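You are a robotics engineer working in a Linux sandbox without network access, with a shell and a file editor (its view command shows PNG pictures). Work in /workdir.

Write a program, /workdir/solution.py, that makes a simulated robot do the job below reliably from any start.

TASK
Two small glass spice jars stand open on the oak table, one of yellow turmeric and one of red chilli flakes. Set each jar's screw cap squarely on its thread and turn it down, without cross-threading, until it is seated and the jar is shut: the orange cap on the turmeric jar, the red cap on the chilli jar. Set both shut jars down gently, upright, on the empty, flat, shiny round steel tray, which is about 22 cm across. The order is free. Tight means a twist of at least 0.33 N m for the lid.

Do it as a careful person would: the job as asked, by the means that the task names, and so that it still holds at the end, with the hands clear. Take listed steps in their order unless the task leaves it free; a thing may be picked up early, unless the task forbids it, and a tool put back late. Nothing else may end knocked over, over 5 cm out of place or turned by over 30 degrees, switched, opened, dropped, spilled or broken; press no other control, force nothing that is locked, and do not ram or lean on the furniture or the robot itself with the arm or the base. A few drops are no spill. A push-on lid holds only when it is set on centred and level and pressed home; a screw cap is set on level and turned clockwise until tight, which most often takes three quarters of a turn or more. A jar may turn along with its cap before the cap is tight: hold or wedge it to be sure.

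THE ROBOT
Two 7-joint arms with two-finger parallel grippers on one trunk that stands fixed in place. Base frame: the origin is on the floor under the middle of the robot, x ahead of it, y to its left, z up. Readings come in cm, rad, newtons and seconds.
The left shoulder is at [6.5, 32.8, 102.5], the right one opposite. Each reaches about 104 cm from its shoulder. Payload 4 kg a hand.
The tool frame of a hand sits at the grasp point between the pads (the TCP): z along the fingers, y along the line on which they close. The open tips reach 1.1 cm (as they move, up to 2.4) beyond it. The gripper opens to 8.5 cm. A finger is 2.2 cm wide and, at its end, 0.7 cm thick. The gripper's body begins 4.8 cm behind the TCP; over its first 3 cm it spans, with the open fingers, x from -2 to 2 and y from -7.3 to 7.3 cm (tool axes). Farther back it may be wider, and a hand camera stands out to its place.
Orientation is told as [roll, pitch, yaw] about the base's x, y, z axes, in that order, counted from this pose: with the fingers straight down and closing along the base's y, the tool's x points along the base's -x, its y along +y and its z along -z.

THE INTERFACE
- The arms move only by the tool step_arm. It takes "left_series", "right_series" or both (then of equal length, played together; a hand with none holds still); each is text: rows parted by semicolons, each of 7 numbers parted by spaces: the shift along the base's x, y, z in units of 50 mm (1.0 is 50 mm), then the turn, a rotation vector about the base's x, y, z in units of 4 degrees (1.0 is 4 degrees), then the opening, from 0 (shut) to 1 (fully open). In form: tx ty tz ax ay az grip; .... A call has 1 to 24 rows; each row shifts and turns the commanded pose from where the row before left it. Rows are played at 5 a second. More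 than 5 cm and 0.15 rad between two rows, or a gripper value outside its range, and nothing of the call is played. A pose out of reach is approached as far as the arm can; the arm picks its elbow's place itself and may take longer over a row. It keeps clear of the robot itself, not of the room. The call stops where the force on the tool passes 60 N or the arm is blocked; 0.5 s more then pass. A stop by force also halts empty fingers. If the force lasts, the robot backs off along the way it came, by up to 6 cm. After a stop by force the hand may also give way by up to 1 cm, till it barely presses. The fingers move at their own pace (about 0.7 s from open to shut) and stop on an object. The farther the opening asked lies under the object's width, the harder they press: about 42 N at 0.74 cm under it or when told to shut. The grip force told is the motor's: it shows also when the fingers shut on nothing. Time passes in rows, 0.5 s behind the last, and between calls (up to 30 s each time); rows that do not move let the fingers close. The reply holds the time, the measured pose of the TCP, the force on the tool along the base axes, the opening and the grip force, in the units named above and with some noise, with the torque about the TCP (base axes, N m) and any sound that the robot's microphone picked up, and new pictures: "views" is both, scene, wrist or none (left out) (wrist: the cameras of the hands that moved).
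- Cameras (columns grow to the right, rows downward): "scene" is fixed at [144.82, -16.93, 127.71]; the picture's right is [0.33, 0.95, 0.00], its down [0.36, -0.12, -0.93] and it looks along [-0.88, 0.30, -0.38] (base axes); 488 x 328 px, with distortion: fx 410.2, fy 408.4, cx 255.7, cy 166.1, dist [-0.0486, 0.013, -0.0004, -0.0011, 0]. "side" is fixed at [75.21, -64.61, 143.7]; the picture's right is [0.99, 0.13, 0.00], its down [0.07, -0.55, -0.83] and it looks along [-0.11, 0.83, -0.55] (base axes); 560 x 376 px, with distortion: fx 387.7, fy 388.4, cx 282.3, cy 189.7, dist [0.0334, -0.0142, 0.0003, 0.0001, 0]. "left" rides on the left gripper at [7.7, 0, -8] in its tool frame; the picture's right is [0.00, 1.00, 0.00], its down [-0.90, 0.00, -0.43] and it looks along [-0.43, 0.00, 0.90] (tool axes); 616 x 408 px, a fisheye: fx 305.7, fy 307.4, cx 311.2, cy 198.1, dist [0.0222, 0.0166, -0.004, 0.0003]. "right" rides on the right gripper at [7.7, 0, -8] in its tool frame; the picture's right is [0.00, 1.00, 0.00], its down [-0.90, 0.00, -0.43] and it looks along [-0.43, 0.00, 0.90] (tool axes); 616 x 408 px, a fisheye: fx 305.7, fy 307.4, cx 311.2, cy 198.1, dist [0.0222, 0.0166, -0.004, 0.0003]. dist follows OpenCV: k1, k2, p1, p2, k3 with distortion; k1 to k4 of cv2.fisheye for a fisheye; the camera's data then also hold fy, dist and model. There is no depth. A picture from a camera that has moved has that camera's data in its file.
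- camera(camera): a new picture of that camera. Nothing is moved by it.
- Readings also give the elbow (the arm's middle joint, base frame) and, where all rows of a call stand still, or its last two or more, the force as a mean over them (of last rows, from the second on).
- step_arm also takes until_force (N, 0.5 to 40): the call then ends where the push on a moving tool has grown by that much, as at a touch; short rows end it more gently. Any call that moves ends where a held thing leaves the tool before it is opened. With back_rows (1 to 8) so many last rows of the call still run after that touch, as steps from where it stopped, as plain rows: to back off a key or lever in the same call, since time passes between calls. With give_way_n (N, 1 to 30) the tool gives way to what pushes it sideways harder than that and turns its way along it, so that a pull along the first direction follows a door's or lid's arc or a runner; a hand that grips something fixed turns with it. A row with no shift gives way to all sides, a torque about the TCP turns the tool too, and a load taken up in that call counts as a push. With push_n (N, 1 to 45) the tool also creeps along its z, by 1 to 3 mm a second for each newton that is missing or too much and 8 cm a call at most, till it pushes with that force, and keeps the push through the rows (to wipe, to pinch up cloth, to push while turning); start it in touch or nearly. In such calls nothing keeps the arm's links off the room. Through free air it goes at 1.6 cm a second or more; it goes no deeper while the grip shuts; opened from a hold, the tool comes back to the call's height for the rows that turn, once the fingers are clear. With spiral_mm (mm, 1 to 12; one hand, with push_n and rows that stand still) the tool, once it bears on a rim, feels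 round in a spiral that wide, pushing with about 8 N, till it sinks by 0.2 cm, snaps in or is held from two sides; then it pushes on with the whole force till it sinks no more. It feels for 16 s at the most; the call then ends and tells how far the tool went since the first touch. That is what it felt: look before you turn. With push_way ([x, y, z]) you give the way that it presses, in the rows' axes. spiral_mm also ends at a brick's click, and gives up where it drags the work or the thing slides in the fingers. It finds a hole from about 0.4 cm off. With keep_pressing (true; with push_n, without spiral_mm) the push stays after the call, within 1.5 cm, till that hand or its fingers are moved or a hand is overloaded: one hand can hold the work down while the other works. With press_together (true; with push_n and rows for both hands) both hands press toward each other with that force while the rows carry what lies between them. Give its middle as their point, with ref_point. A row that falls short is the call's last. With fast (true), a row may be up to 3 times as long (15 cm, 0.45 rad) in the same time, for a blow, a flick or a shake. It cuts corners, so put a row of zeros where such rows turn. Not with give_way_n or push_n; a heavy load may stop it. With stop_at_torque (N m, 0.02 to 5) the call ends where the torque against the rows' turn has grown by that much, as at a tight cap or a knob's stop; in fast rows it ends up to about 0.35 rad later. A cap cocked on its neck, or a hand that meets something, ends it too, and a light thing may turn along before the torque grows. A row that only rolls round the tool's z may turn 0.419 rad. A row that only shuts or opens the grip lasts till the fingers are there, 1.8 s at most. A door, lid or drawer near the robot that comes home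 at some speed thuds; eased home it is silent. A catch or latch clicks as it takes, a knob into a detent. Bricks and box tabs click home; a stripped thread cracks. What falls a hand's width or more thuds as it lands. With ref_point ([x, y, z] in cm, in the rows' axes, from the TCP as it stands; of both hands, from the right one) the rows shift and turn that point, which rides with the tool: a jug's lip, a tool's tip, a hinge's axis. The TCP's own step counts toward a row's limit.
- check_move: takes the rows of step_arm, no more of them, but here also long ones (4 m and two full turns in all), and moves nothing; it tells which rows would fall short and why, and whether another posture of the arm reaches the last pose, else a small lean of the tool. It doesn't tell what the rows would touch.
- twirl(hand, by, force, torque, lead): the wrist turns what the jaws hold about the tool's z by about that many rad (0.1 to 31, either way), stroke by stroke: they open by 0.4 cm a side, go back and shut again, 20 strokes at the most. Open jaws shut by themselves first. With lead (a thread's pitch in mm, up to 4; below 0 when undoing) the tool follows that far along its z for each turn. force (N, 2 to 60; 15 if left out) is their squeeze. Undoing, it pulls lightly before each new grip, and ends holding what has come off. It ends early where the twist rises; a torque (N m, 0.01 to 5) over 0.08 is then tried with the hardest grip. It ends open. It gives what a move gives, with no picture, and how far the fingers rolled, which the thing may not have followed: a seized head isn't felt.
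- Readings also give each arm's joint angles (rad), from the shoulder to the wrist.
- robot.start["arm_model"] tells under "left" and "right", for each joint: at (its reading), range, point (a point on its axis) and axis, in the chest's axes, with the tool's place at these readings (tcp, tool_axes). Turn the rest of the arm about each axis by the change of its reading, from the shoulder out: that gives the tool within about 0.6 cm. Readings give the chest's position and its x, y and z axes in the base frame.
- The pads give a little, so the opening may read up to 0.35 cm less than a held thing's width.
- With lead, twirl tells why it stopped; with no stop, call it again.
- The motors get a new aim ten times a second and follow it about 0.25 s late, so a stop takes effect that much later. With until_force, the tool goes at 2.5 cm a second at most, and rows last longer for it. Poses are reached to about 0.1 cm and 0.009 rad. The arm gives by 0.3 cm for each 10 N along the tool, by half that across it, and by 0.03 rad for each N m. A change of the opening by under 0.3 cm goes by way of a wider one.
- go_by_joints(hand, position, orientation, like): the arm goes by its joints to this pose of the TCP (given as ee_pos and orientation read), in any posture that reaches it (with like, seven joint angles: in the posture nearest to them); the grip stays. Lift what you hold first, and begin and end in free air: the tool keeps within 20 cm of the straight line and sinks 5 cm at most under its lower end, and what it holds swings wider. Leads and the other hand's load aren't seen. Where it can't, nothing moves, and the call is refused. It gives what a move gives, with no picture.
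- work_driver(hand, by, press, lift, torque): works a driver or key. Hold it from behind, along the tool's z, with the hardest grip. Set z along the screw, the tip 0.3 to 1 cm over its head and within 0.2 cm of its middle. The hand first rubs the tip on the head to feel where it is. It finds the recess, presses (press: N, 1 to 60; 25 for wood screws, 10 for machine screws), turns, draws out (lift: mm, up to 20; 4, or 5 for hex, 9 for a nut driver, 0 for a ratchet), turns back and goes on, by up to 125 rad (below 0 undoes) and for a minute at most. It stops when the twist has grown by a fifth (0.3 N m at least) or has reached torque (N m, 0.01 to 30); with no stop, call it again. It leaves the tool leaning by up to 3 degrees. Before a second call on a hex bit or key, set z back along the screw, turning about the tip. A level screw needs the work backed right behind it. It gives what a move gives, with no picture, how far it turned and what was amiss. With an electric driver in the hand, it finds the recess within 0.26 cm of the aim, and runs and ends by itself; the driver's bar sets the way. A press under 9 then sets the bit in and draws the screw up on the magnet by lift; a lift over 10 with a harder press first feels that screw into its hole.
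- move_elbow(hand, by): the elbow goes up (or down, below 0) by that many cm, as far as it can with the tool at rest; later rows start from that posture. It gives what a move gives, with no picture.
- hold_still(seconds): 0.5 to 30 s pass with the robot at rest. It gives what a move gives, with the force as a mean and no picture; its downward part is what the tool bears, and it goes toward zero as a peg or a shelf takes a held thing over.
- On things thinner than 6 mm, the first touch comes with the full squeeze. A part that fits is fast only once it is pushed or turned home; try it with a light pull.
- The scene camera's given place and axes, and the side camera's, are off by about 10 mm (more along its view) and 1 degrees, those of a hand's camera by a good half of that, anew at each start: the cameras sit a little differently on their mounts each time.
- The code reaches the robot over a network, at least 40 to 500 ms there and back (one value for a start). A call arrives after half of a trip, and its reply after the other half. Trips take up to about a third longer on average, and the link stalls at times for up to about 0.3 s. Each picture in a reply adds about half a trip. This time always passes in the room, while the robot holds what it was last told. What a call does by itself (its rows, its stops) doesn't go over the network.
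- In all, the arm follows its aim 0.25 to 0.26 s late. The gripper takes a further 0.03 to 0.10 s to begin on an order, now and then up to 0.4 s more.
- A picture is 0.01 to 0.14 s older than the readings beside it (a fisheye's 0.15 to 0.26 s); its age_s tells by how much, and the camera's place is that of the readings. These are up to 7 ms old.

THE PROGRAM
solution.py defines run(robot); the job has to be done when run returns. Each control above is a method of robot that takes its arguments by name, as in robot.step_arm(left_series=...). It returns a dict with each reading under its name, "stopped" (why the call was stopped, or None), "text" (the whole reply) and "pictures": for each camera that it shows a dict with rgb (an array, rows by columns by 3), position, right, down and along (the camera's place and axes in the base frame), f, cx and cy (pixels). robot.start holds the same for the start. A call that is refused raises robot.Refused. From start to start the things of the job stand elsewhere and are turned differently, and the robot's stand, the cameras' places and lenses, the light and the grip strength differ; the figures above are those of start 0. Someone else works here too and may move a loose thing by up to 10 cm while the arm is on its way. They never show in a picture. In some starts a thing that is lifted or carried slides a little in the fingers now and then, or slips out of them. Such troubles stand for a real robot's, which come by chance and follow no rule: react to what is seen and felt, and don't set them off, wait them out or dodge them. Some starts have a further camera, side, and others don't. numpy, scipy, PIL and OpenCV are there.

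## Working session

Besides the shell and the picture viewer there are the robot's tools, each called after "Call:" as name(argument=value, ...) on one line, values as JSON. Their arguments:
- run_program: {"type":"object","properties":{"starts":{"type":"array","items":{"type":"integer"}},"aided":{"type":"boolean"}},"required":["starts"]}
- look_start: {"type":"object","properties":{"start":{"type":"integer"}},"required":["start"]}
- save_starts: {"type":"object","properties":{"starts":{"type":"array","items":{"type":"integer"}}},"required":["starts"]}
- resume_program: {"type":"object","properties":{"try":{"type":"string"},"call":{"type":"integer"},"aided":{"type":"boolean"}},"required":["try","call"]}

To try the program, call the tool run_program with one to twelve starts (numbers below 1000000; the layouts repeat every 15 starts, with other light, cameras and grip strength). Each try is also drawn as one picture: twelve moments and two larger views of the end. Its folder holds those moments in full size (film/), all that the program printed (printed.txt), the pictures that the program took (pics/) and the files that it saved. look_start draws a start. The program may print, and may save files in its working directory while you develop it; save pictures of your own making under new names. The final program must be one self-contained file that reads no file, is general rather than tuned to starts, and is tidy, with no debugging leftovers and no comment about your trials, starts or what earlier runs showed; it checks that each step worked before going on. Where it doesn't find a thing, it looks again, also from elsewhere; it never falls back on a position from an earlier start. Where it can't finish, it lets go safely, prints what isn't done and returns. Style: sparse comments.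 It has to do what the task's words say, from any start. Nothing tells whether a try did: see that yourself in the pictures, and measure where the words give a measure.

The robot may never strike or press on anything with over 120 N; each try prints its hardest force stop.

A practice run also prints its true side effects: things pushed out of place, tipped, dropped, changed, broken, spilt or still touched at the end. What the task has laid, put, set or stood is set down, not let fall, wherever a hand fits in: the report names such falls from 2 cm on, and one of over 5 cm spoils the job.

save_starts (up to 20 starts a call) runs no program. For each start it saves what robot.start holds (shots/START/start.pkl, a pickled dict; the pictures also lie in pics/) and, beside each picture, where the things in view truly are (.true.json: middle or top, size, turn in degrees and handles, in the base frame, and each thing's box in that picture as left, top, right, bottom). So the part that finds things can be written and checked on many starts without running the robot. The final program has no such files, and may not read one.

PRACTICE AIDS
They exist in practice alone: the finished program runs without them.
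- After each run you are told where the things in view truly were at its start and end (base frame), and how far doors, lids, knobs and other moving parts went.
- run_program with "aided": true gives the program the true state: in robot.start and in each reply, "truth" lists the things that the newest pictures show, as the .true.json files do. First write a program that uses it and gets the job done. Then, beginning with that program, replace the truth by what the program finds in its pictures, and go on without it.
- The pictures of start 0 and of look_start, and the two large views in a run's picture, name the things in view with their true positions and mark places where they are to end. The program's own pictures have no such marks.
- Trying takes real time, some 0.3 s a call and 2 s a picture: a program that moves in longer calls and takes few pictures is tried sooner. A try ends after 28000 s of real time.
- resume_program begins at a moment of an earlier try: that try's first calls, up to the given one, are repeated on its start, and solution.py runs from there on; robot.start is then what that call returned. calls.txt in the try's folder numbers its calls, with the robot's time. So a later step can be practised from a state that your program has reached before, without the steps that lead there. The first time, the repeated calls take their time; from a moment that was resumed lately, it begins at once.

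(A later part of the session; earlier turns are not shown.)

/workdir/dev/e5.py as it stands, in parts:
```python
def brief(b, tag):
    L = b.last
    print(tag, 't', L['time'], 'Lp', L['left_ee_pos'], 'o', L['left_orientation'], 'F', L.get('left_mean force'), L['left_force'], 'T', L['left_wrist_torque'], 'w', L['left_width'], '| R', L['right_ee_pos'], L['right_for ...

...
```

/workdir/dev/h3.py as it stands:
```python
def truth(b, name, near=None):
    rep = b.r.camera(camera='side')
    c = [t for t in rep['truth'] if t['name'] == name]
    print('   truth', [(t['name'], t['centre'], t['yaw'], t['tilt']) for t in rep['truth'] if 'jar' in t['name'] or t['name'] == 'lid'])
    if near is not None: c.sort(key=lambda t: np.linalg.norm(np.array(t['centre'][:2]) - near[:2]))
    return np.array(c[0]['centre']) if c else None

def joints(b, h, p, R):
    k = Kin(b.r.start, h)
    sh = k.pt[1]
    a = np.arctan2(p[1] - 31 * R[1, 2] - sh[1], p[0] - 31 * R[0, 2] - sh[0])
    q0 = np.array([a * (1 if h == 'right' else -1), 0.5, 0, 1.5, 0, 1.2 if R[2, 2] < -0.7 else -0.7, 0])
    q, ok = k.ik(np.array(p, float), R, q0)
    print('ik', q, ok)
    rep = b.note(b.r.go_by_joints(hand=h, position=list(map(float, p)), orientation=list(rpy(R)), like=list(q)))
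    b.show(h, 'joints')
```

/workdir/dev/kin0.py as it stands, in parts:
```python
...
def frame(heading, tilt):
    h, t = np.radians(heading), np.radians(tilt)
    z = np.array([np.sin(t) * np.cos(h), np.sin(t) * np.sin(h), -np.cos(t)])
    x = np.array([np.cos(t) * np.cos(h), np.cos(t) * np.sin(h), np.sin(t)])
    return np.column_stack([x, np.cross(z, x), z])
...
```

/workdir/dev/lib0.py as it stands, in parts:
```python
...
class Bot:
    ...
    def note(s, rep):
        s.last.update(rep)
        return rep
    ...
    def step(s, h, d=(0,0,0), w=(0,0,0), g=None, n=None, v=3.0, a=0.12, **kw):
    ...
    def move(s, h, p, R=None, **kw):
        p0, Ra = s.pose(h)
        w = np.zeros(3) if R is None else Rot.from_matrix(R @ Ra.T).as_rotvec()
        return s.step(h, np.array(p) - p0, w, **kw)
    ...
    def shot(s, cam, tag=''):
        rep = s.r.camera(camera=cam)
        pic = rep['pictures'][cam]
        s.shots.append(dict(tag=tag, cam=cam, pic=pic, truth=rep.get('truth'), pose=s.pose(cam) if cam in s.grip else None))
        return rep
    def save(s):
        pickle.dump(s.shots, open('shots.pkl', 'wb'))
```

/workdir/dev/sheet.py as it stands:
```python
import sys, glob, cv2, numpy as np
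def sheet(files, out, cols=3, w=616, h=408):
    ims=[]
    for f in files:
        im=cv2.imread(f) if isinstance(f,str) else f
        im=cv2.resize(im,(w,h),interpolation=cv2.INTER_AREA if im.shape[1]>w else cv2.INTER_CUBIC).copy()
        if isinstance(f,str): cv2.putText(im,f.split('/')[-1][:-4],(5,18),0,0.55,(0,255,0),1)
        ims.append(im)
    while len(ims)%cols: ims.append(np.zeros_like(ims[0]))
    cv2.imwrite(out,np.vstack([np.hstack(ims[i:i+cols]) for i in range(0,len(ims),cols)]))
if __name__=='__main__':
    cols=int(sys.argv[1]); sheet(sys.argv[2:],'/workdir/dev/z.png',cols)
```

Call:
resume_program(try="006_start4", call=28, aided=true)

```text
start 4: the program ran to its end; ended at 79 s after 40 calls; force stops 0; side effects: spice jar is still touched; spice jar/cap is still touched; picture: runs/007_start4/film.png
truly, at the start (base frame, cm): turmeric jar middle [59.6, 34.0, 90.0], turned 11.0 degrees; chilli jar middle [76.8, 12.9, 90.0], turned -168.0 degrees; masala box lid middle [65.1, -19.0, 85.6], turned -164.0 degrees; lid middle [63.0, 20.0, 85.9], turned -90.0 degrees; lid middle [63.0, 6.0, 85.9], turned -90.0 degrees
truly, at the end (base frame, cm): turmeric jar middle [59.6, 34.0, 90.0], turned 11.0 degrees; chilli jar middle [64.9, 11.8, 90.0], turned -160.0 degrees; masala box lid middle [65.1, -19.0, 85.6], turned -164.0 degrees; lid middle [64.9, 11.8, 94.5], turned 72.0 degrees; lid middle [63.0, 20.0, 85.9], turned -90.0 degrees; long dried red chilli middle [93.9, -11.5, 85.5], turned -90.0 degrees; steel spice spoon middle [100.6, 6.1, 85.6], turned -126.0 degrees; leaf-shaped steel bowl middle [103.0, 19.7, 87.6], turned -90.0 degrees; red chilli powder cup middle [89.0, 48.3, 86.8], turned -90.0 degrees
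 95.44] o [0.002, 0.002, -2.729] F [-1.12, 0.08, 0.98] [-1.4, -0.5, 4.0] T [0.03, 0.02, 0.13] w 3.89 | R [64.55, 11.63, 90.05] [1.4, -0.3, 0.7] [-0.01, 0.03, -0.18] []
cw3 t 74.0 Lp [65.07, 11.91, 95.42] o [0.004, 0.002, -3.117] F [-1.12, 0.08, 0.98] [-0.9, -1.4, 3.5] T [0.02, 0.03, 0.6] w 3.89 | R [64.5, 11.67, 90.03] [-0.2, 1.4, -0.1] [-0.01, 0.0, -0.56] []
   truth [('turmeric jar', [59.6, 34.0, 90.0], 11.0, 0), ('chilli jar', [64.8, 11.9, 90.0], -160.0, 0), ('lid', [64.8, 11.9, 94.5], 74.0, 0), ('lid', [63.0, 20.0, 85.9], -90.0, 0)]
open t 75.4 Lp [65.07, 11.9, 95.41] o [0.002, 0.002, -3.115] F [0.29, -0.1, 0.06] [-0.5, -0.1, -0.1] T [0.01, 0.0, -0.02] w 4.95 | R [64.53, 11.62, 90.03] [-0.8, 0.7, 0.2] [0.02, 0.01, 0.03] []
back t 77.2 Lp [65.05, 11.92, 95.18] o [0.004, -0.002, -1.93] F [0.29, -0.1, 0.06] [0.3, -1.0, 0.0] T [0.01, -0.01, -0.02] w 4.95 | R [64.53, 11.62, 90.03] [-0.1, 0.7, 0.0] [0.04, -0.03, -0.01] []
shut t 78.3 Lp [64.96, 11.94, 95.35] o [0.0, -0.003, -1.932] F [-1.86, -0.07, 1.24] [-3.1, -0.8, 1.4] T [-0.04, 0.09, 0.04] w 3.89 | R [64.64, 11.59, 90.04] [3.0, -0.5, 0.0] [0.0, 0.08, -0.03] []
STOP left stopped in row 2 (left hand): the torque grew by the amount asked; the commanded pose is now the measured one
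cw4 t 79.2 Lp [64.98, 11.95, 95.35] o [-0.003, 0.0, -1.995] F [-1.86, -0.07, 1.24] [-0.7, 0.6, 1.1] T [0.01, -0.03, -0.63] w 3.89 | R [64.63, 11.62, 90.04] [2.0, -1.2, -0.3] [0.05, 0.01, 0.58] []
   truth [('turmeric jar', [59.6, 34.0, 90.0], 11.0, 0), ('chilli jar', [64.9, 11.8, 90.0], -160.0, 0), ('lid', [64.9, 11.8, 94.5], 72.0, 0), ('lid', [63.0, 20.0, 85.9], -90.0, 0)]
time: 79.2
left_ee_pos: [64.98, 11.95, 95.35]
left_orientation: [-0.003, 0.0, -1.995]
left_force: [-0.7, 0.6, 1.1]
left_wrist_torque: [0.01, -0.03, -0.63]
left_width: 3.89
left_finger_force: 27.5
left_joint angles: [0.691, 0.977, 1.044, 0.876, -0.798, 1.611, -1.11]
left_elbow: [33.56, 11.25, 125.66]
right_ee_pos: [64.63, 11.62, 90.04]
right_orientation: [-0.009, 1.225, -2.54]
right_force: [2.0, -1.2, -0.3]
right_wrist_torque: [0.05, 0.01, 0.58]
right_width: 4.14
right_finger_force: 24.9
right_joint angles: [0.693, 0.874, 0.031, 1.866, -0.068, -0.822, 0.0]
right_elbow: [31.28, -12.87, 129.74]
left joints allow a turn about the tool's z of: [4.538, -1.92]
chest position: [0.01, 0.01, 102.47]
chest axes: [[1.0, 0.0, 0.0], [0.0, 1.0, 0.0], [0.0, 0.0, 1.0]]
stopped in row 2 (left hand): the torque grew by the amount asked; the commanded pose is now the measured one
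```

```bash
cd /workdir; sed -e "s/('turmeric jar', \[59.6, 34.0, 90.0\], 11.0, 0), //; s/, ('lid', \[63.0, 20.0, 85.9\], -90.0, 0)//" runs/007_start4/printed.txt | head -42 | cut -c1-230; python3 dev/sheet.py 3 $(ls runs/007_start4/pics/*right.png | sort | grep -v 000_ | tail -5) $(ls runs/007_start4/pics/*side.png | tail -1)
```

```text
start t 42.2 Lp [65.02, 11.95, 99.15] o [0.0, -0.002, -2.531] F [0.12, 0.07, -0.24] [0.3, 0.0, 0.2] T [0.01, -0.02, 0.02] w 3.92 | R [64.52, 11.64, 90.02] [0.0, 0.1, -0.2] [-0.02, -0.06, 0.03] []
STOP left stopped in row 14 (left hand): the force on the tool changed by as much as was asked; the commanded pose now lies on the row's line, as far along as the tool got
down t 45.6 Lp [65.01, 11.98, 96.32] o [-0.003, 0.0, -2.531] F [0.12, 0.07, -0.24] [0.7, 1.0, -0.5] T [0.14, 0.07, 0.02] w 3.92 | R [64.51, 11.63, 90.02] [-0.5, -0.2, 0.7] [-0.09, -0.09, 0.0] []
   truth [('chilli jar', [64.9, 11.9, 90.0], -168.0, 0), ('lid', [64.9, 11.9, 94.8], -30.0, 0)]
ccw t 47.3 Lp [64.99, 12.06, 96.3] o [0.0, 0.002, -1.957] F [0.12, 0.07, -0.24] [-2.1, 1.7, 4.2] T [0.12, 0.07, -0.84] w 3.83 | R [64.56, 11.55, 90.03] [2.1, -1.6, 0.1] [0.08, 0.13, 0.82] []
   truth [('chilli jar', [64.9, 11.8, 90.0], -154.0, 0), ('lid', [64.9, 11.7, 94.8], -13.0, 0)]
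cw0 t 48.7 Lp [65.08, 12.03, 96.29] o [0.003, 0.002, -2.327] F [0.12, 0.07, -0.24] [-0.6, 0.2, 3.6] T [-0.03, 0.06, 0.01] w 3.83 | R [64.55, 11.57, 90.03] [1.3, -2.3, 0.7] [-0.06, 0.06, -0.03] []
cw0 t 49.8 Lp [65.06, 11.98, 96.28] o [0.007, 0.005, -2.732] F [0.12, 0.07, -0.24] [1.3, -1.4, 2.7] T [-0.01, 0.04, 0.02] w 3.83 | R [64.51, 11.65, 90.06] [0.9, -0.8, 1.7] [-0.13, -0.12, 0.01] []
cw0 t 51.2 Lp [65.11, 11.87, 96.23] o [0.005, 0.004, -3.131] F [0.12, 0.07, -0.24] [2.1, -1.4, 3.8] T [-0.02, -0.05, 0.03] w 3.83 | R [64.5, 11.67, 90.06] [-0.9, 1.0, -0.5] [-0.13, -0.02, -0.03] []
   truth [('chilli jar', [64.8, 11.8, 90.0], -155.0, 0), ('lid', [64.7, 11.9, 94.7], -80.0, 0)]
open t 52.3 Lp [65.03, 12.04, 96.02] o [0.003, -0.001, -3.129] F [0.33, -0.5, 1.05] [0.5, -0.2, 0.0] T [0.0, -0.03, 0.01] w 4.98 | R [64.52, 11.65, 90.05] [-0.2, 0.0, 1.1] [-0.02, 0.07, -0.04] []
back t 53.8 Lp [64.99, 11.92, 96.01] o [0.005, -0.002, -1.925] F [0.33, -0.5, 1.05] [0.0, 0.1, 0.1] T [0.03, 0.0, 0.01] w 4.95 | R [64.54, 11.65, 90.05] [-0.4, 0.1, 0.8] [0.02, 0.02, 0.0] []
shut t 54.8 Lp [65.0, 12.01, 95.99] o [0.0, -0.004, -1.934] F [-1.59, 0.53, 0.54] [-2.1, -0.2, 0.2] T [0.0, 0.02, 0.0] w 3.89 | R [64.64, 11.58, 90.02] [2.2, -1.0, 0.2] [-0.01, 0.07, -0.04] []
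cw1 t 56.0 Lp [65.05, 11.96, 95.97] o [0.002, 0.0, -2.335] F [-1.59, 0.53, 0.54] [-1.0, 0.9, 5.5] T [0.02, 0.06, 0.02] w 3.89 | R [64.61, 11.59, 90.02] [1.9, -1.3, 0.0] [-0.02, 0.03, -0.04] []
cw1 t 57.1 Lp [65.04, 11.94, 95.94] o [0.006, 0.002, -2.731] F [-1.59, 0.53, 0.54] [-0.4, -0.8, 2.8] T [0.0, 0.07, 0.02] w 3.89 | R [64.52, 11.63, 90.04] [1.1, -0.9, 1.5] [-0.1, -0.07, -0.01] []
cw1 t 58.3 Lp [65.05, 11.88, 95.9] o [0.004, 0.002, -3.134] F [-1.59, 0.53, 0.54] [-1.1, -1.5, 3.6] T [-0.01, 0.05, 0.03] w 3.89 | R [64.5, 11.66, 90.03] [1.6, 0.4, 0.7] [-0.11, 0.03, -0.02] []
   truth [('chilli jar', [64.8, 11.8, 90.0], -155.0, 0), ('lid', [64.8, 11.9, 94.6], -149.0, 0)]
open t 59.3 Lp [64.98, 12.0, 95.68] o [0.004, 0.002, -3.134] F [-0.38, -0.59, 0.82] [-0.1, 0.7, -0.3] T [-0.02, 0.02, 0.02] w 5.02 | R [64.51, 11.64, 90.03] [0.0, -0.7, 0.0] [0.02, 0.02, 0.03] []
back t 61.0 Lp [65.03, 11.98, 95.69] o [0.003, 0.0, -1.927] F [-0.38, -0.59, 0.82] [-0.5, -0.3, 0.4] T [0.02, 0.02, 0.01] w 5.02 | R [64.5, 11.64, 90.03] [0.0, -0.4, -0.7] [-0.02, 0.02, 0.0] []
shut t 62.0 Lp [64.97, 12.0, 95.7] o [-0.002, 0.0, -1.928] F [-1.63, 0.5, 0.77] [-2.3, 0.9, 0.9] T [0.03, 0.08, 0.0] w 3.9 | R [64.64, 11.58, 90.05] [2.6, -0.9, 0.7] [0.01, 0.1, -0.03] []
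cw2 t 63.2 Lp [65.02, 11.96, 95.67] o [0.0, 0.004, -2.33] F [-1.63, 0.5, 0.77] [-1.5, 0.2, 3.3] T [-0.02, 0.09, 0.0] w 3.9 | R [64.62, 11.59, 90.05] [2.4, -1.9, 1.4] [-0.02, 0.05, -0.03] []
cw2 t 64.3 Lp [65.08, 11.91, 95.65] o [0.001, 0.003, -2.735] F [-1.63, 0.5, 0.77] [-1.5, -1.3, 3.7] T [-0.02, 0.02, 0.02] w 3.9 | R [64.61, 11.6, 90.05] [4.3, -1.0, 0.1] [-0.05, 0.04, -0.01] []
cw2 t 65.5 Lp [65.0, 11.88, 95.65] o [0.002, 0.005, -3.129] F [-1.63, 0.5, 0.77] [0.1, -1.9, 3.1] T [0.01, 0.02, 0.01] w 3.9 | R [64.53, 11.66, 90.03] [0.4, 0.4, 0.6] [-0.1, -0.06, -0.02] []
   truth [('chilli jar', [64.8, 11.9, 90.0], -155.0, 0), ('lid', [64.8, 11.9, 94.5], 142.0, 0)]
open t 67.2 Lp [65.08, 11.97, 95.46] o [0.002, 0.004, -3.129] F [-0.24, -0.4, 0.22] [-0.2, 1.2, -1.4] T [0.0, -0.04, -0.01] w 4.9 | R [64.51, 11.65, 90.03] [0.4, 0.7, 0.9] [0.0, 0.06, 0.02] []
back t 69.0 Lp [65.06, 12.01, 95.45] o [0.003, 0.003, -1.929] F [-0.24, -0.4, 0.22] [0.2, 0.3, 0.2] T [0.01, 0.0, -0.01] w 4.9 | R [64.52, 11.63, 90.03] [-0.7, 1.6, 0.5] [0.03, 0.06, 0.0] []
shut t 70.4 Lp [65.0, 12.01, 95.52] o [0.002, 0.002, -1.93] F [-1.12, 0.08, 0.98] [-1.7, -0.3, 2.1] T [-0.02, 0.06, 0.01] w 3.89 | R [64.64, 11.56, 90.05] [3.6, -0.3, 0.9] [0.03, 0.11, -0.01] []
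cw3 t 71.5 Lp [65.09, 11.95, 95.46] o [0.002, 0.003, -2.333] F [-1.12, 0.08, 0.98] [-0.9, 0.6, 3.8] T [-0.01, 0.04, 0.01] w 3.89 | R [64.62, 11.57, 90.05] [2.0, -0.3, 1.0] [-0.03, -0.02, -0.05] []
cw3 t 72.8 Lp [65.09, 11.93, 95.44] o [0.002, 0.002, -2.729] F [-1.12, 0.08, 0.98] [-1.4, -0.5, 4.0] T [0.03, 0.02, 0.13] w 3.89 | R [64.55, 11.63, 90.05] [1.4, -0.3, 0.7] [-0.01, 0.03, -0.18] []
cw3 t 74.0 Lp [65.07, 11.91, 95.42] o [0.004, 0.002, -3.117] F [-1.12, 0.08, 0.98] [-0.9, -1.4, 3.5] T [0.02, 0.03, 0.6] w 3.89 | R [64.5, 11.67, 90.03] [-0.2, 1.4, -0.1] [-0.01, 0.0, -0.56] []
   truth [('chilli jar', [64.8, 11.9, 90.0], -160.0, 0), ('lid', [64.8, 11.9, 94.5], 74.0, 0)]
open t 75.4 Lp [65.07, 11.9, 95.41] o [0.002, 0.002, -3.115] F [0.29, -0.1, 0.06] [-0.5, -0.1, -0.1] T [0.01, 0.0, -0.02] w 4.95 | R [64.53, 11.62, 90.03] [-0.8, 0.7, 0.2] [0.02, 0.01, 0.03] []
back t 77.2 Lp [65.05, 11.92, 95.18] o [0.004, -0.002, -1.93] F [0.29, -0.1, 0.06] [0.3, -1.0, 0.0] T [0.01, -0.01, -0.02] w 4.95 | R [64.53, 11.62, 90.03] [-0.1, 0.7, 0.0] [0.04, -0.03, -0.01] []
shut t 78.3 Lp [64.96, 11.94, 95.35] o [0.0, -0.003, -1.932] F [-1.86, -0.07, 1.24] [-3.1, -0.8, 1.4] T [-0.04, 0.09, 0.04] w 3.89 | R [64.64, 11.59, 90.04] [3.0, -0.5, 0.0] [0.0, 0.08, -0.03] []
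STOP left stopped in row 2 (left hand): the torque grew by the amount asked; the commanded pose is now the measured one
cw4 t 79.2 Lp [64.98, 11.95, 95.35] o [-0.003, 0.0, -1.995] F [-1.86, -0.07, 1.24] [-0.7, 0.6, 1.1] T [0.01, -0.03, -0.63] w 3.89 | R [64.63, 11.62, 90.04] [2.0, -1.2, -0.3] [0.05, 0.01, 0.58] []
   truth [('chilli jar', [64.9, 11.8, 90.0], -160.0, 0), ('lid', [64.9, 11.8, 94.5], 72.0, 0)]
time: 79.2
left_ee_pos: [64.98, 11.95, 95.35]
left_orientation: [-0.003, 0.0, -1.995]
left_force: [-0.7, 0.6, 1.1]
left_wrist_torque: [0.01, -0.03, -0.63]
```

View /workdir/dev/z.png

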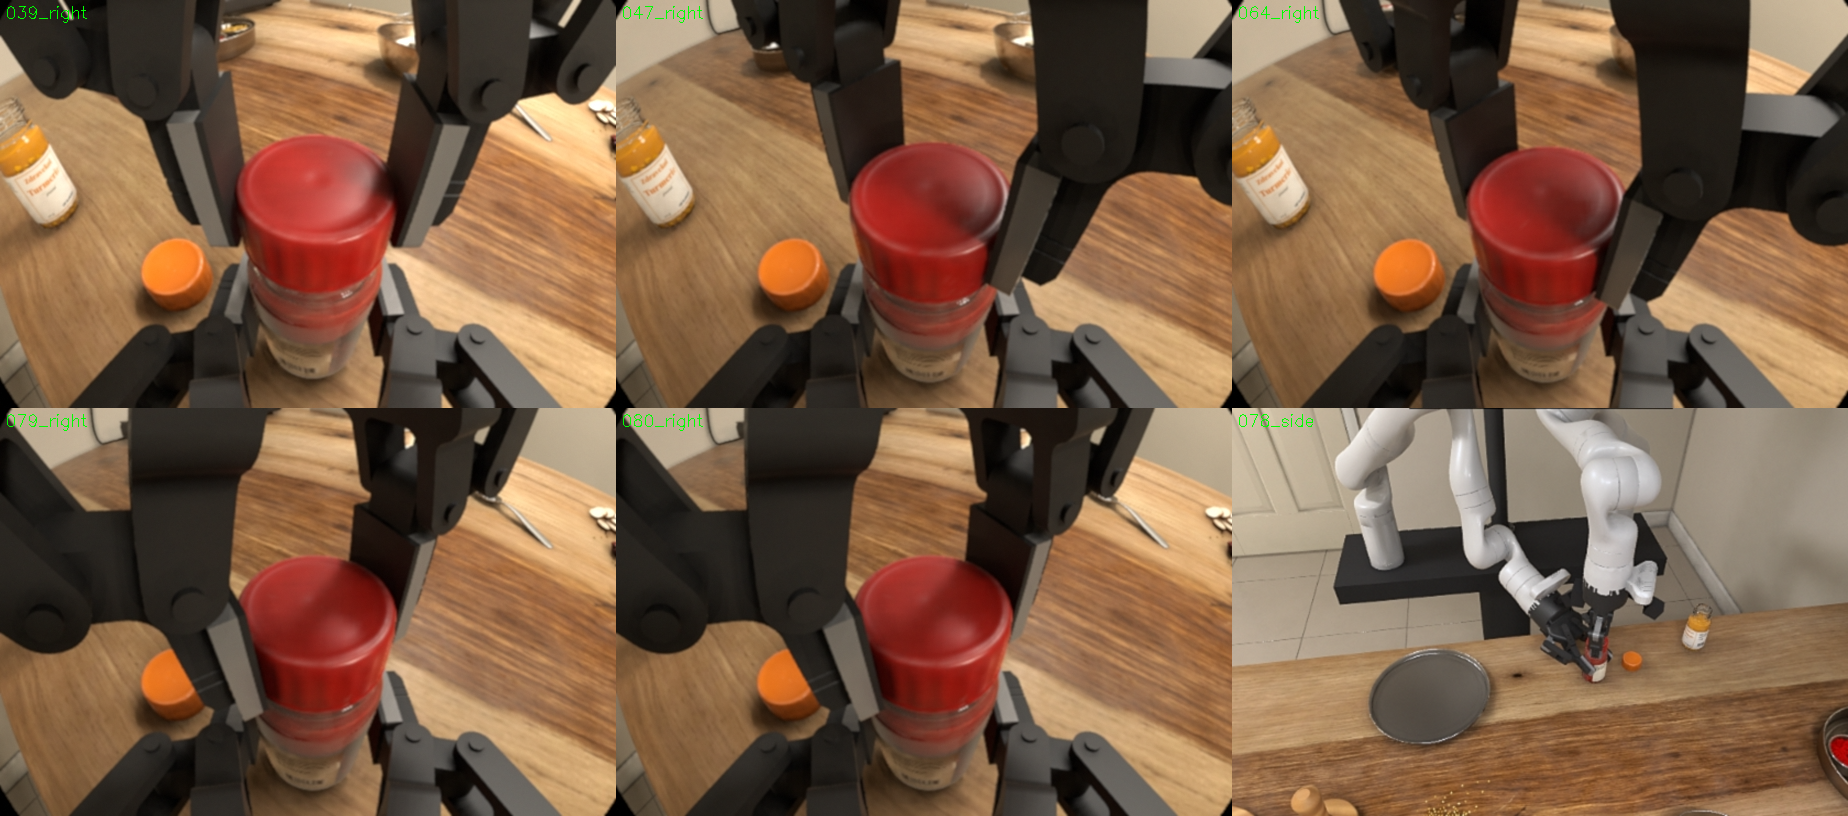

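```bash
cd /workdir; sed -n '1,/^def run/p' dev/e5.py | grep -v '^def run' > dev/h5.py; cat > dev/e6.py <<'EOF'
def tr(b):
    rep = b.r.camera(camera='right')
    print('   truth', [(t['name'], t['centre'], t['yaw'], t['tilt']) for t in rep['truth'] if 'chilli jar' in t['name'] or (t['name'] == 'lid' and t['centre'][2] > 90)])
def run(robot):
    b = Bot(robot)
    b.note(robot.hold_still(seconds=0.5))
    b.grip = {'left': 0, 'right': 0}
    R = frame(35, 0)
    for off in (0.7, 0.5, 0.35, 0.25, 0.15):
        b.move('left', np.array([65.05, 12.05, 98.3]) + off * R[:, 0], R)
        b.step('left', [0, 0, -2.6], n=16, until_force=4); brief(b, 'down %.2f' % off); tr(b)
        b.step('left', n=5, push_n=5); brief(b, 'push'); tr(b)
        if b.last['left_ee_pos'][2] < 96.5: break
        b.step('left', [0, 0, 1.0], n=4); brief(b, 'up')
    b.step('left', [0, 0, 1.0], n=6, until_force=6); brief(b, 'pull'); tr(b)
    b.save()
EOF
cat dev/lib0.py dev/kin0.py dev/h3.py dev/h5.py dev/e6.py > solution.py
```

```text
(no output)
```

Call:
resume_program(try="006_start4", call=28, aided=true)

```text
start 4: the program ran to its end; ended at 75 s after 33 calls; force stops 0; side effects: spice jar is still touched; spice jar/cap is still touched; picture: runs/008_start4/film.png
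truly, at the start (base frame, cm): turmeric jar middle [59.6, 34.0, 90.0], turned 11.0 degrees; chilli jar middle [76.8, 12.9, 90.0], turned -168.0 degrees; masala box lid middle [65.1, -19.0, 85.6], turned -164.0 degrees; lid middle [63.0, 20.0, 85.9], turned -90.0 degrees; lid middle [63.0, 6.0, 85.9], turned -90.0 degrees
truly, at the end (base frame, cm): turmeric jar middle [59.6, 34.0, 90.0], turned 11.0 degrees; chilli jar middle [65.0, 11.9, 90.0], turned -168.0 degrees; masala box lid middle [65.1, -19.0, 85.6], turned -164.0 degrees; lid middle [65.2, 12.1, 97.6], turned -30.0 degrees; lid middle [63.0, 20.0, 85.9], turned -90.0 degrees; long dried red chilli middle [93.9, -11.5, 85.5], turned -90.0 degrees; steel spice spoon middle [100.6, 6.1, 85.6], turned -126.0 degrees; leaf-shaped steel bowl middle [103.0, 19.7, 87.6], turned -90.0 degrees; red chilli powder cup middle [89.0, 48.3, 86.8], turned -90.0 degrees
0.03] []
   truth [('chilli jar', [65.0, 11.9, 90.0], -168.0, 0), ('lid', [65.3, 12.2, 95.9], -30.0, 0)]
up t 60.6 Lp [65.34, 12.17, 98.14] o [-0.004, 0.007, -2.529] F [-0.49, 0.49, 3.95] [-0.4, 0.0, -0.9] T [0.0, 0.01, 0.0] w 3.92 | R [64.54, 11.63, 90.03] [0.2, -0.1, -0.4] [0.03, -0.03, 0.0] []
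STOP left stopped in row 9 (left hand): the force on the tool changed by as much as was asked; the commanded pose now lies on the row's line, as far along as the tool got
down 0.25 t 63.6 Lp [65.26, 12.2, 97.51] o [0.0, -0.002, -2.539] F [-0.49, 0.49, 3.95] [-0.1, 1.3, 0.9] T [0.0, 0.03, -0.02] w 3.92 | R [64.53, 11.63, 90.02] [-0.5, -0.8, 0.0] [-0.01, -0.03, -0.01] []
   truth [('chilli jar', [65.0, 11.9, 90.0], -168.0, 0), ('lid', [65.2, 12.2, 95.9], -31.0, 0)]
push t 65.5 Lp [65.26, 12.23, 97.49] o [0.003, -0.002, -2.539] F [-0.56, -0.54, 4.21] [-0.9, -1.0, 4.9] T [0.03, 0.11, -0.02] w 3.92 | R [64.53, 11.64, 90.02] [-0.2, 0.1, -0.7] [-0.08, -0.12, -0.02] []
   truth [('chilli jar', [65.0, 11.9, 90.0], -168.0, 0), ('lid', [65.2, 12.2, 95.9], -31.0, 1)]
up t 67.0 Lp [65.2, 12.27, 98.09] o [0.002, 0.0, -2.539] F [-0.56, -0.54, 4.21] [0.6, 0.5, 0.2] T [-0.04, 0.01, 0.01] w 3.92 | R [64.54, 11.63, 90.03] [-0.1, -0.1, -1.0] [0.0, 0.01, 0.01] []
STOP left stopped in row 8 (left hand): the force on the tool changed by as much as was asked; the commanded pose now lies on the row's line, as far along as the tool got
down 0.15 t 70.0 Lp [65.28, 12.16, 97.49] o [0.002, -0.002, -2.531] F [-0.56, -0.54, 4.21] [-0.1, -0.2, 1.6] T [-0.04, 0.05, 0.0] w 3.92 | R [64.53, 11.64, 90.02] [0.4, 0.0, 0.4] [-0.02, -0.03, -0.02] []
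   truth [('chilli jar', [65.0, 11.9, 90.0], -168.0, 0), ('lid', [65.2, 12.1, 95.9], -30.0, 0)]
push t 71.6 Lp [65.28, 12.17, 97.47] o [0.003, -0.002, -2.531] F [-0.85, 0.02, 4.02] [-0.1, 0.1, 5.8] T [0.04, 0.11, -0.02] w 3.92 | R [64.53, 11.64, 90.02] [-0.8, 0.2, -0.9] [-0.05, -0.02, 0.0] []
   truth [('chilli jar', [65.0, 11.9, 90.0], -168.0, 0), ('lid', [65.2, 12.1, 95.9], -30.0, 1)]
up t 73.0 Lp [65.42, 12.12, 98.12] o [0.002, 0.0, -2.529] F [-0.85, 0.02, 4.02] [0.3, -0.8, 0.0] T [0.01, 0.0, 0.0] w 3.92 | R [64.54, 11.63, 90.03] [-0.5, 0.8, -0.3] [-0.01, 0.0, -0.01] []
pull t 74.8 Lp [65.28, 12.16, 99.17] o [0.002, 0.0, -2.531] F [-0.85, 0.02, 4.02] [0.1, -0.4, 0.2] T [-0.02, 0.01, 0.01] w 3.92 | R [64.54, 11.64, 90.02] [-0.5, 0.2, -0.5] [0.0, -0.03, 0.01] []
   truth [('chilli jar', [65.0, 11.9, 90.0], -168.0, 0), ('lid', [65.2, 12.1, 97.6], -30.0, 1)]
```

```bash
cd /workdir; cut -c1-230 $(ls -d runs/* | tail -1)/printed.txt
```

```text
STOP left stopped in row 8 (left hand): the force on the tool changed by as much as was asked; the commanded pose now lies on the row's line, as far along as the tool got
down 0.70 t 45.3 Lp [65.59, 12.59, 97.49] o [0.0, -0.002, -2.53] F [-0.03, -0.18, 0.07] [-0.4, -0.6, 0.3] T [0.0, 0.05, 0.0] w 3.92 | R [64.53, 11.63, 90.03] [-0.1, -1.1, -0.3] [0.0, -0.03, 0.03] []
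   truth [('chilli jar', [65.0, 11.9, 90.0], -168.0, 1), ('lid', [65.5, 12.5, 95.9], -30.0, 0)]
push t 47.0 Lp [65.66, 12.55, 97.49] o [0.002, -0.002, -2.53] F [-0.64, 0.19, 4.21] [0.0, 0.0, 3.6] T [0.0, 0.11, -0.03] w 3.92 | R [64.52, 11.64, 90.02] [0.1, -0.4, -1.8] [-0.12, -0.07, 0.0] []
   truth [('chilli jar', [64.9, 11.9, 90.0], -168.0, 0), ('lid', [65.6, 12.5, 95.9], -30.0, 0)]
up t 48.4 Lp [65.65, 12.54, 98.12] o [0.002, 0.0, -2.53] F [-0.64, 0.19, 4.21] [0.7, -0.1, 0.3] T [0.0, -0.02, 0.02] w 3.92 | R [64.53, 11.63, 90.03] [0.3, -0.5, 0.2] [0.0, 0.0, 0.01] []
STOP left stopped in row 8 (left hand): the force on the tool changed by as much as was asked; the commanded pose now lies on the row's line, as far along as the tool got
down 0.50 t 51.4 Lp [65.49, 12.37, 97.5] o [0.0, -0.002, -2.53] F [-0.64, 0.19, 4.21] [0.7, 0.4, 0.9] T [0.04, 0.04, 0.03] w 3.92 | R [64.53, 11.64, 90.02] [-0.9, -0.5, 0.4] [-0.05, -0.06, 0.02] []
   truth [('chilli jar', [65.0, 11.9, 90.0], -168.0, 0), ('lid', [65.4, 12.3, 95.9], -30.0, 0)]
push t 53.0 Lp [65.49, 12.38, 97.49] o [0.002, -0.002, -2.53] F [-0.48, 0.25, 4.21] [0.3, 0.5, 5.9] T [0.0, 0.15, 0.04] w 3.92 | R [64.52, 11.64, 90.02] [-0.3, 0.5, 0.0] [-0.06, -0.05, -0.01] []
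   truth [('chilli jar', [64.9, 11.9, 90.0], -168.0, 0), ('lid', [65.4, 12.3, 95.9], -30.0, 1)]
up t 54.5 Lp [65.51, 12.35, 98.13] o [0.002, -0.002, -2.53] F [-0.48, 0.25, 4.21] [0.9, 0.1, -0.9] T [0.01, -0.02, 0.02] w 3.92 | R [64.54, 11.63, 90.03] [0.6, 0.4, 0.2] [-0.03, 0.01, -0.03] []
STOP left stopped in row 8 (left hand): the force on the tool changed by as much as was asked; the commanded pose now lies on the row's line, as far along as the tool got
down 0.35 t 57.5 Lp [65.31, 12.19, 97.49] o [-0.005, 0.005, -2.531] F [-0.48, 0.25, 4.21] [-0.7, -0.6, 1.3] T [0.01, 0.03, 0.02] w 3.92 | R [64.53, 11.63, 90.02] [0.8, 0.5, 0.0] [-0.03, -0.04, 0.01] []
   truth [('chilli jar', [65.0, 11.9, 90.0], -168.0, 0), ('lid', [65.3, 12.2, 95.9], -30.0, 0)]
push t 59.1 Lp [65.31, 12.19, 97.48] o [-0.004, 0.005, -2.531] F [-0.49, 0.49, 3.95] [-0.8, 0.9, 5.4] T [0.0, 0.11, -0.01] w 3.92 | R [64.53, 11.64, 90.02] [0.2, 0.2, -0.1] [-0.05, -0.07, 0.03] []
   truth [('chilli jar', [65.0, 11.9, 90.0], -168.0, 0), ('lid', [65.3, 12.2, 95.9], -30.0, 0)]
up t 60.6 Lp [65.34, 12.17, 98.14] o [-0.004, 0.007, -2.529] F [-0.49, 0.49, 3.95] [-0.4, 0.0, -0.9] T [0.0, 0.01, 0.0] w 3.92 | R [64.54, 11.63, 90.03] [0.2, -0.1, -0.4] [0.03, -0.03, 0.0] []
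STOP left stopped in row 9 (left hand): the force on the tool changed by as much as was asked; the commanded pose now lies on the row's line, as far along as the tool got
down 0.25 t 63.6 Lp [65.26, 12.2, 97.51] o [0.0, -0.002, -2.539] F [-0.49, 0.49, 3.95] [-0.1, 1.3, 0.9] T [0.0, 0.03, -0.02] w 3.92 | R [64.53, 11.63, 90.02] [-0.5, -0.8, 0.0] [-0.01, -0.03, -0.01] []
   truth [('chilli jar', [65.0, 11.9, 90.0], -168.0, 0), ('lid', [65.2, 12.2, 95.9], -31.0, 0)]
push t 65.5 Lp [65.26, 12.23, 97.49] o [0.003, -0.002, -2.539] F [-0.56, -0.54, 4.21] [-0.9, -1.0, 4.9] T [0.03, 0.11, -0.02] w 3.92 | R [64.53, 11.64, 90.02] [-0.2, 0.1, -0.7] [-0.08, -0.12, -0.02] []
   truth [('chilli jar', [65.0, 11.9, 90.0], -168.0, 0), ('lid', [65.2, 12.2, 95.9], -31.0, 1)]
up t 67.0 Lp [65.2, 12.27, 98.09] o [0.002, 0.0, -2.539] F [-0.56, -0.54, 4.21] [0.6, 0.5, 0.2] T [-0.04, 0.01, 0.01] w 3.92 | R [64.54, 11.63, 90.03] [-0.1, -0.1, -1.0] [0.0, 0.01, 0.01] []
STOP left stopped in row 8 (left hand): the force on the tool changed by as much as was asked; the commanded pose now lies on the row's line, as far along as the tool got
down 0.15 t 70.0 Lp [65.28, 12.16, 97.49] o [0.002, -0.002, -2.531] F [-0.56, -0.54, 4.21] [-0.1, -0.2, 1.6] T [-0.04, 0.05, 0.0] w 3.92 | R [64.53, 11.64, 90.02] [0.4, 0.0, 0.4] [-0.02, -0.03, -0.02] []
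   truth [('chilli jar', [65.0, 11.9, 90.0], -168.0, 0), ('lid', [65.2, 12.1, 95.9], -30.0, 0)]
push t 71.6 Lp [65.28, 12.17, 97.47] o [0.003, -0.002, -2.531] F [-0.85, 0.02, 4.02] [-0.1, 0.1, 5.8] T [0.04, 0.11, -0.02] w 3.92 | R [64.53, 11.64, 90.02] [-0.8, 0.2, -0.9] [-0.05, -0.02, 0.0] []
   truth [('chilli jar', [65.0, 11.9, 90.0], -168.0, 0), ('lid', [65.2, 12.1, 95.9], -30.0, 1)]
up t 73.0 Lp [65.42, 12.12, 98.12] o [0.002, 0.0, -2.529] F [-0.85, 0.02, 4.02] [0.3, -0.8, 0.0] T [0.01, 0.0, 0.0] w 3.92 | R [64.54, 11.63, 90.03] [-0.5, 0.8, -0.3] [-0.01, 0.0, -0.01] []
pull t 74.8 Lp [65.28, 12.16, 99.17] o [0.002, 0.0, -2.531] F [-0.85, 0.02, 4.02] [0.1, -0.4, 0.2] T [-0.02, 0.01, 0.01] w 3.92 | R [64.54, 11.64, 90.02] [-0.5, 0.2, -0.5] [0.0, -0.03, 0.01] []
   truth [('chilli jar', [65.0, 11.9, 90.0], -168.0, 0), ('lid', [65.2, 12.1, 97.6], -30.0, 1)]
```

```bash
cd /workdir; sed -n '1,/^def run/p' dev/e6.py | grep -v '^def run' > dev/h6.py; cat > dev/e7.py <<'EOF'
def run(robot):
    b = Bot(robot)
    b.note(robot.hold_still(seconds=0.5))
    b.grip = {'left': 0, 'right': 0}
    R = frame(35, 0)
    b.move('left', np.array([65.05, 12.05, 98.3]) + 0.25 * R[:, 0] + 0.2 * R[:, 1], R)
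    b.step('left', [0, 0, -2.6], n=16, until_force=4); brief(b, 'down'); tr(b)
    rep = b.step('left', n=3, push_n=8, spiral_mm=6); brief(b, 'spiral'); tr(b); print(rep['text'].split('chest axes')[1])
    b.step('left', n=3, push_n=4); brief(b, 'push'); tr(b)
    rep = b.note(robot.twirl(hand='left', by=8, torque=0.45, lead=4)); brief(b, 'twirl'); tr(b); print(rep['text'])
    b.shot('right')
    b.step('left', g=0, n=1); brief(b, 'shut')
    for i in range(10):
        b.step('left', w=[0, 0, -0.05], n=1); brief(b, 'more')
    tr(b)
    b.save()
EOF
cat dev/lib0.py dev/kin0.py dev/h3.py dev/h5.py dev/h6.py dev/e7.py > solution.py
```

```text
(no output)
```

Call:
resume_program(try="006_start4", call=28, aided=true)

```text
start 4: the program ran to its end; ended at 80 s after 23 calls; force stops 0; side effects: spice jar is still touched; spice jar/cap is still touched; picture: runs/009_start4/film.png
truly, at the start (base frame, cm): turmeric jar middle [59.6, 34.0, 90.0], turned 11.0 degrees; chilli jar middle [76.8, 12.9, 90.0], turned -168.0 degrees; masala box lid middle [65.1, -19.0, 85.6], turned -164.0 degrees; lid middle [63.0, 20.0, 85.9], turned -90.0 degrees; lid middle [63.0, 6.0, 85.9], turned -90.0 degrees
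truly, at the end (base frame, cm): turmeric jar middle [59.6, 34.0, 90.0], turned 11.0 degrees; chilli jar middle [64.9, 12.1, 90.0], turned -167.0 degrees; masala box lid middle [65.1, -19.0, 85.6], turned -164.0 degrees; lid middle [64.9, 12.2, 94.7], turned -131.0 degrees; lid middle [63.0, 20.0, 85.9], turned -90.0 degrees; long dried red chilli middle [93.9, -11.5, 85.5], turned -90.0 degrees; steel spice spoon middle [100.6, 6.1, 85.6], turned -126.0 degrees; leaf-shaped steel bowl middle [103.0, 19.7, 87.6], turned -90.0 degrees; red chilli powder cup middle [89.0, 48.3, 86.8], turned -90.0 degrees
0.082, -0.831, 0.01]
right_elbow: [31.02, -12.46, 129.38]
chest position: [0.01, 0.01, 102.47]
chest axes: [[1.0, 0.0, 0.0], [0.0, 1.0, 0.0], [0.0, 0.0, 1.0]]
fingers rolled: 1.239
strokes: 3
stopped: the twist at the wrist rose to the torque asked for
shut t 72.3 Lp [65.2, 11.78, 96.51] o [-0.007, -0.021, 2.503] F [2.12, -1.73, 1.3] [2.3, -1.4, 2.5] T [0.05, 0.08, 0.13] w 3.92 | R [64.39, 11.8, 89.99] [-2.7, 2.3, -1.4] [-0.2, -0.2, -0.04] []
more t 73.0 Lp [65.18, 11.77, 96.51] o [-0.007, -0.025, 2.466] F [2.12, -1.73, 1.3] [2.2, -2.6, 1.5] T [0.16, 0.22, 0.45] w 3.92 | R [64.38, 11.8, 89.99] [-2.5, 3.0, -0.8] [-0.28, -0.32, -0.42] []
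more t 73.8 Lp [65.17, 11.78, 96.5] o [-0.005, -0.033, 2.419] F [2.12, -1.73, 1.3] [1.5, -2.4, 3.0] T [0.48, 0.42, 0.74] w 3.92 | R [64.37, 11.82, 89.99] [-2.2, 3.3, -1.3] [-0.53, -0.46, -0.7] []
more t 74.6 Lp [65.2, 11.73, 96.51] o [0.004, -0.023, 2.349] F [2.12, -1.73, 1.3] [3.3, -2.5, 3.4] T [-0.07, 0.34, 0.1] w 3.92 | R [64.38, 11.7, 90.0] [-2.5, 1.3, -1.1] [-0.08, -0.63, -0.11] []
more t 75.4 Lp [65.15, 11.75, 96.51] o [0.002, -0.019, 2.306] F [2.12, -1.73, 1.3] [3.3, -2.9, 2.9] T [-0.11, 0.42, 0.14] w 3.92 | R [64.36, 11.73, 89.99] [-3.4, 1.6, -1.2] [-0.09, -0.7, -0.1] []
more t 76.2 Lp [65.16, 11.76, 96.51] o [0.005, -0.023, 2.253] F [2.12, -1.73, 1.3] [1.2, -1.8, 3.1] T [-0.1, 0.46, 0.13] w 3.92 | R [64.39, 11.75, 90.0] [-2.4, 1.6, 0.3] [-0.09, -0.51, -0.14] []
more t 77.0 Lp [65.17, 11.74, 96.52] o [0.005, -0.021, 2.2] F [2.12, -1.73, 1.3] [2.3, -2.0, 1.7] T [-0.06, 0.48, 0.16] w 3.92 | R [64.39, 11.76, 90.0] [-2.5, 1.5, -1.1] [-0.07, -0.58, -0.17] []
more t 77.7 Lp [65.18, 11.74, 96.51] o [0.005, -0.021, 2.157] F [2.12, -1.73, 1.3] [1.0, -2.6, 4.0] T [-0.11, 0.45, 0.23] w 3.92 | R [64.4, 11.76, 90.0] [-2.8, 2.0, -1.6] [-0.03, -0.56, -0.24] []
more t 78.6 Lp [65.19, 11.74, 96.51] o [0.01, -0.021, 2.105] F [2.12, -1.73, 1.3] [2.3, -2.3, 2.7] T [-0.08, 0.47, 0.29] w 3.92 | R [64.41, 11.76, 90.0] [-2.0, 2.0, -1.1] [-0.03, -0.6, -0.3] []
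more t 79.3 Lp [65.21, 11.72, 96.51] o [0.012, -0.021, 2.056] F [2.12, -1.73, 1.3] [0.7, -2.4, 4.1] T [-0.14, 0.48, 0.31] w 3.92 | R [64.43, 11.75, 90.0] [-1.9, 1.9, -1.5] [0.03, -0.61, -0.28] []
more t 80.1 Lp [65.18, 11.74, 96.52] o [0.011, -0.017, 2.004] F [2.12, -1.73, 1.3] [0.5, -2.2, 4.0] T [-0.11, 0.57, 0.28] w 3.92 | R [64.43, 11.76, 90.01] [-1.4, 2.3, -2.1] [0.02, -0.62, -0.29] []
   truth [('chilli jar', [64.9, 12.1, 90.0], -167.0, 1), ('lid', [64.9, 12.2, 94.7], -131.0, 1)]
```

```bash
cd /workdir; cut -c1-330 $(ls -d runs/* | tail -1)/printed.txt | head -42
```

```text
STOP left stopped in row 8 (left hand): the force on the tool changed by as much as was asked; the commanded pose now lies on the row's line, as far along as the tool got
down t 45.3 Lp [65.36, 12.23, 97.49] o [0.0, -0.002, -2.53] F [-0.03, -0.18, 0.07] [-0.4, -0.6, 0.4] T [0.0, 0.05, 0.0] w 3.92 | R [64.53, 11.64, 90.03] [0.0, -1.1, -0.4] [0.01, -0.04, 0.03] []
   truth [('chilli jar', [65.0, 11.9, 90.0], -168.0, 1), ('lid', [65.3, 12.2, 95.9], -30.0, 0)]
STOP left stopped in row 3 (left hand): it sank and bears again, or is held from two sides; the commanded pose is now the measured one
spiral t 54.3 Lp [65.03, 12.02, 96.33] o [-0.007, -0.002, -2.533] F [-0.56, 0.24, 6.85] [0.3, -1.2, 0.3] T [0.01, 0.01, 0.01] w 3.92 | R [64.51, 11.67, 90.02] [-1.4, 0.9, 0.2] [0.01, -0.01, 0.01] []
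   truth [('chilli jar', [64.9, 12.0, 90.0], -168.0, 0), ('lid', [65.0, 12.0, 94.8], -30.0, 0)]
: [[1.0, 0.0, 0.0], [0.0, 1.0, 0.0], [0.0, 0.0, 1.0]]
stopped in row 3 (left hand): it sank and bears again, or is held from two sides; the commanded pose is now the measured one
push t 55.5 Lp [65.02, 12.02, 96.33] o [-0.005, 0.0, -2.532] F [-0.69, -0.04, 3.14] [-0.6, 0.0, 4.2] T [0.05, 0.07, 0.0] w 3.92 | R [64.51, 11.67, 90.01] [-0.6, -0.5, -0.3] [0.03, -0.05, 0.02] []
   truth [('chilli jar', [64.9, 12.0, 90.0], -168.0, 0), ('lid', [64.9, 12.0, 94.8], -30.0, 0)]
twirl t 70.9 Lp [65.22, 11.89, 96.23] o [-0.003, -0.021, 2.504] F [2.67, -1.03, -0.88] [2.8, -1.0, -1.8] T [0.1, 0.11, 0.18] w 5.81 | R [64.38, 11.72, 89.98] [-3.2, 0.0, -0.8] [-0.13, -0.25, -0.1] []
   truth [('chilli jar', [64.8, 12.0, 90.0], -167.0, 0), ('lid', [64.8, 12.0, 94.7], -102.0, 0)]
time: 70.9
left_ee_pos: [65.22, 11.89, 96.23]
left_orientation: [-0.003, -0.021, 2.504]
left_force: [2.8, -1.0, -1.8]
left_mean force: [2.67, -1.03, -0.88]
left_wrist_torque: [0.1, 0.11, 0.18]
left_width: 5.81
left_finger_force: 0.0
left_joint angles: [0.328, 0.869, -0.049, 0.78, 0.045, 1.51, 0.274]
left_elbow: [36.92, 23.34, 129.83]
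right_ee_pos: [64.38, 11.72, 89.98]
right_orientation: [0.021, 1.227, -2.513]
right_force: [-3.2, 0.0, -0.8]
right_mean force: [-2.61, 0.86, -0.5]
right_wrist_torque: [-0.13, -0.25, -0.1]
right_width: 4.22
right_finger_force: 27.6
right_joint angles: [0.705, 0.874, 0.037, 1.871, -0.082, -0.831, 0.01]
right_elbow: [31.02, -12.46, 129.38]
chest position: [0.01, 0.01, 102.47]
chest axes: [[1.0, 0.0, 0.0], [0.0, 1.0, 0.0], [0.0, 0.0, 1.0]]
fingers rolled: 1.239
strokes: 3
stopped: the twist at the wrist rose to the torque asked for
shut t 72.3 Lp [65.2, 11.78, 96.51] o [-0.007, -0.021, 2.503] F [2.12, -1.73, 1.3] [2.3, -1.4, 2.5] T [0.05, 0.08, 0.13] w 3.92 | R [64.39, 11.8, 89.99] [-2.7, 2.3, -1.4] [-0.2, -0.2, -0.04] []
more t 73.0 Lp [65.18, 11.77, 96.51] o [-0.007, -0.025, 2.466] F [2.12, -1.73, 1.3] [2.2, -2.6, 1.5] T [0.16, 0.22, 0.45] w 3.92 | R [64.38, 11.8, 89.99] [-2.5, 3.0, -0.8] [-0.28, -0.32, -0.42] []
more t 73.8 Lp [65.17, 11.78, 96.5] o [-0.005, -0.033, 2.419] F [2.12, -1.73, 1.3] [1.5, -2.4, 3.0] T [0.48, 0.42, 0.74] w 3.92 | R [64.37, 11.82, 89.99] [-2.2, 3.3, -1.3] [-0.53, -0.46, -0.7] []
more t 74.6 Lp [65.2, 11.73, 96.51] o [0.004, -0.023, 2.349] F [2.12, -1.73, 1.3] [3.3, -2.5, 3.4] T [-0.07, 0.34, 0.1] w 3.92 | R [64.38, 11.7, 90.0] [-2.5, 1.3, -1.1] [-0.08, -0.63, -0.11] []
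more t 75.4 Lp [65.15, 11.75, 96.51] o [0.002, -0.019, 2.306] F [2.12, -1.73, 1.3] [3.3, -2.9, 2.9] T [-0.11, 0.42, 0.14] w 3.92 | R [64.36, 11.73, 89.99] [-3.4, 1.6, -1.2] [-0.09, -0.7, -0.1] []
more t 76.2 Lp [65.16, 11.76, 96.51] o [0.005, -0.023, 2.253] F [2.12, -1.73, 1.3] [1.2, -1.8, 3.1] T [-0.1, 0.46, 0.13] w 3.92 | R [64.39, 11.75, 90.0] [-2.4, 1.6, 0.3] [-0.09, -0.51, -0.14] []
```

```bash
cd /workdir; cat > dev/e8.py <<'EOF'
def run(robot):
    b = Bot(robot)
    b.note(robot.hold_still(seconds=0.5))
    b.grip = {'left': 0, 'right': 0}
    for tilt in (9, 6, 4):
        R = frame(35, -tilt)
        p = np.array([65.0, 11.95, 96.7]) - 1.55 * R[:, 2]
        b.move('left', p, R); b.move('left', p, R); tr(b)
        b.step('left', [0, 0, -2.6], n=16, until_force=4); brief(b, 'down %d' % tilt); tr(b)
        b.step('left', n=3, push_n=6); brief(b, 'push'); tr(b)
        b.shot('right')
        for j in range(3):
            b.step('left', w=[0, 0, -0.2], n=2); brief(b, 'cw')
        tr(b)
        if b.last['left_ee_pos'][2] < 96.8:
            b.step('left', [0, 0, 0.2], n=2); brief(b, 'pull')
            for j in range(4):
                b.step('left', w=[0, 0, 0.2], n=2); brief(b, 'ccw')
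        b.step('left', [0, 0, 1.8], n=10, until_force=8); brief(b, 'up'); tr(b)
        if b.last['stopped']: break
    b.save()
EOF
cat dev/lib0.py dev/kin0.py dev/h3.py dev/h5.py dev/h6.py dev/e8.py > solution.py
```

```text
(no output)
```

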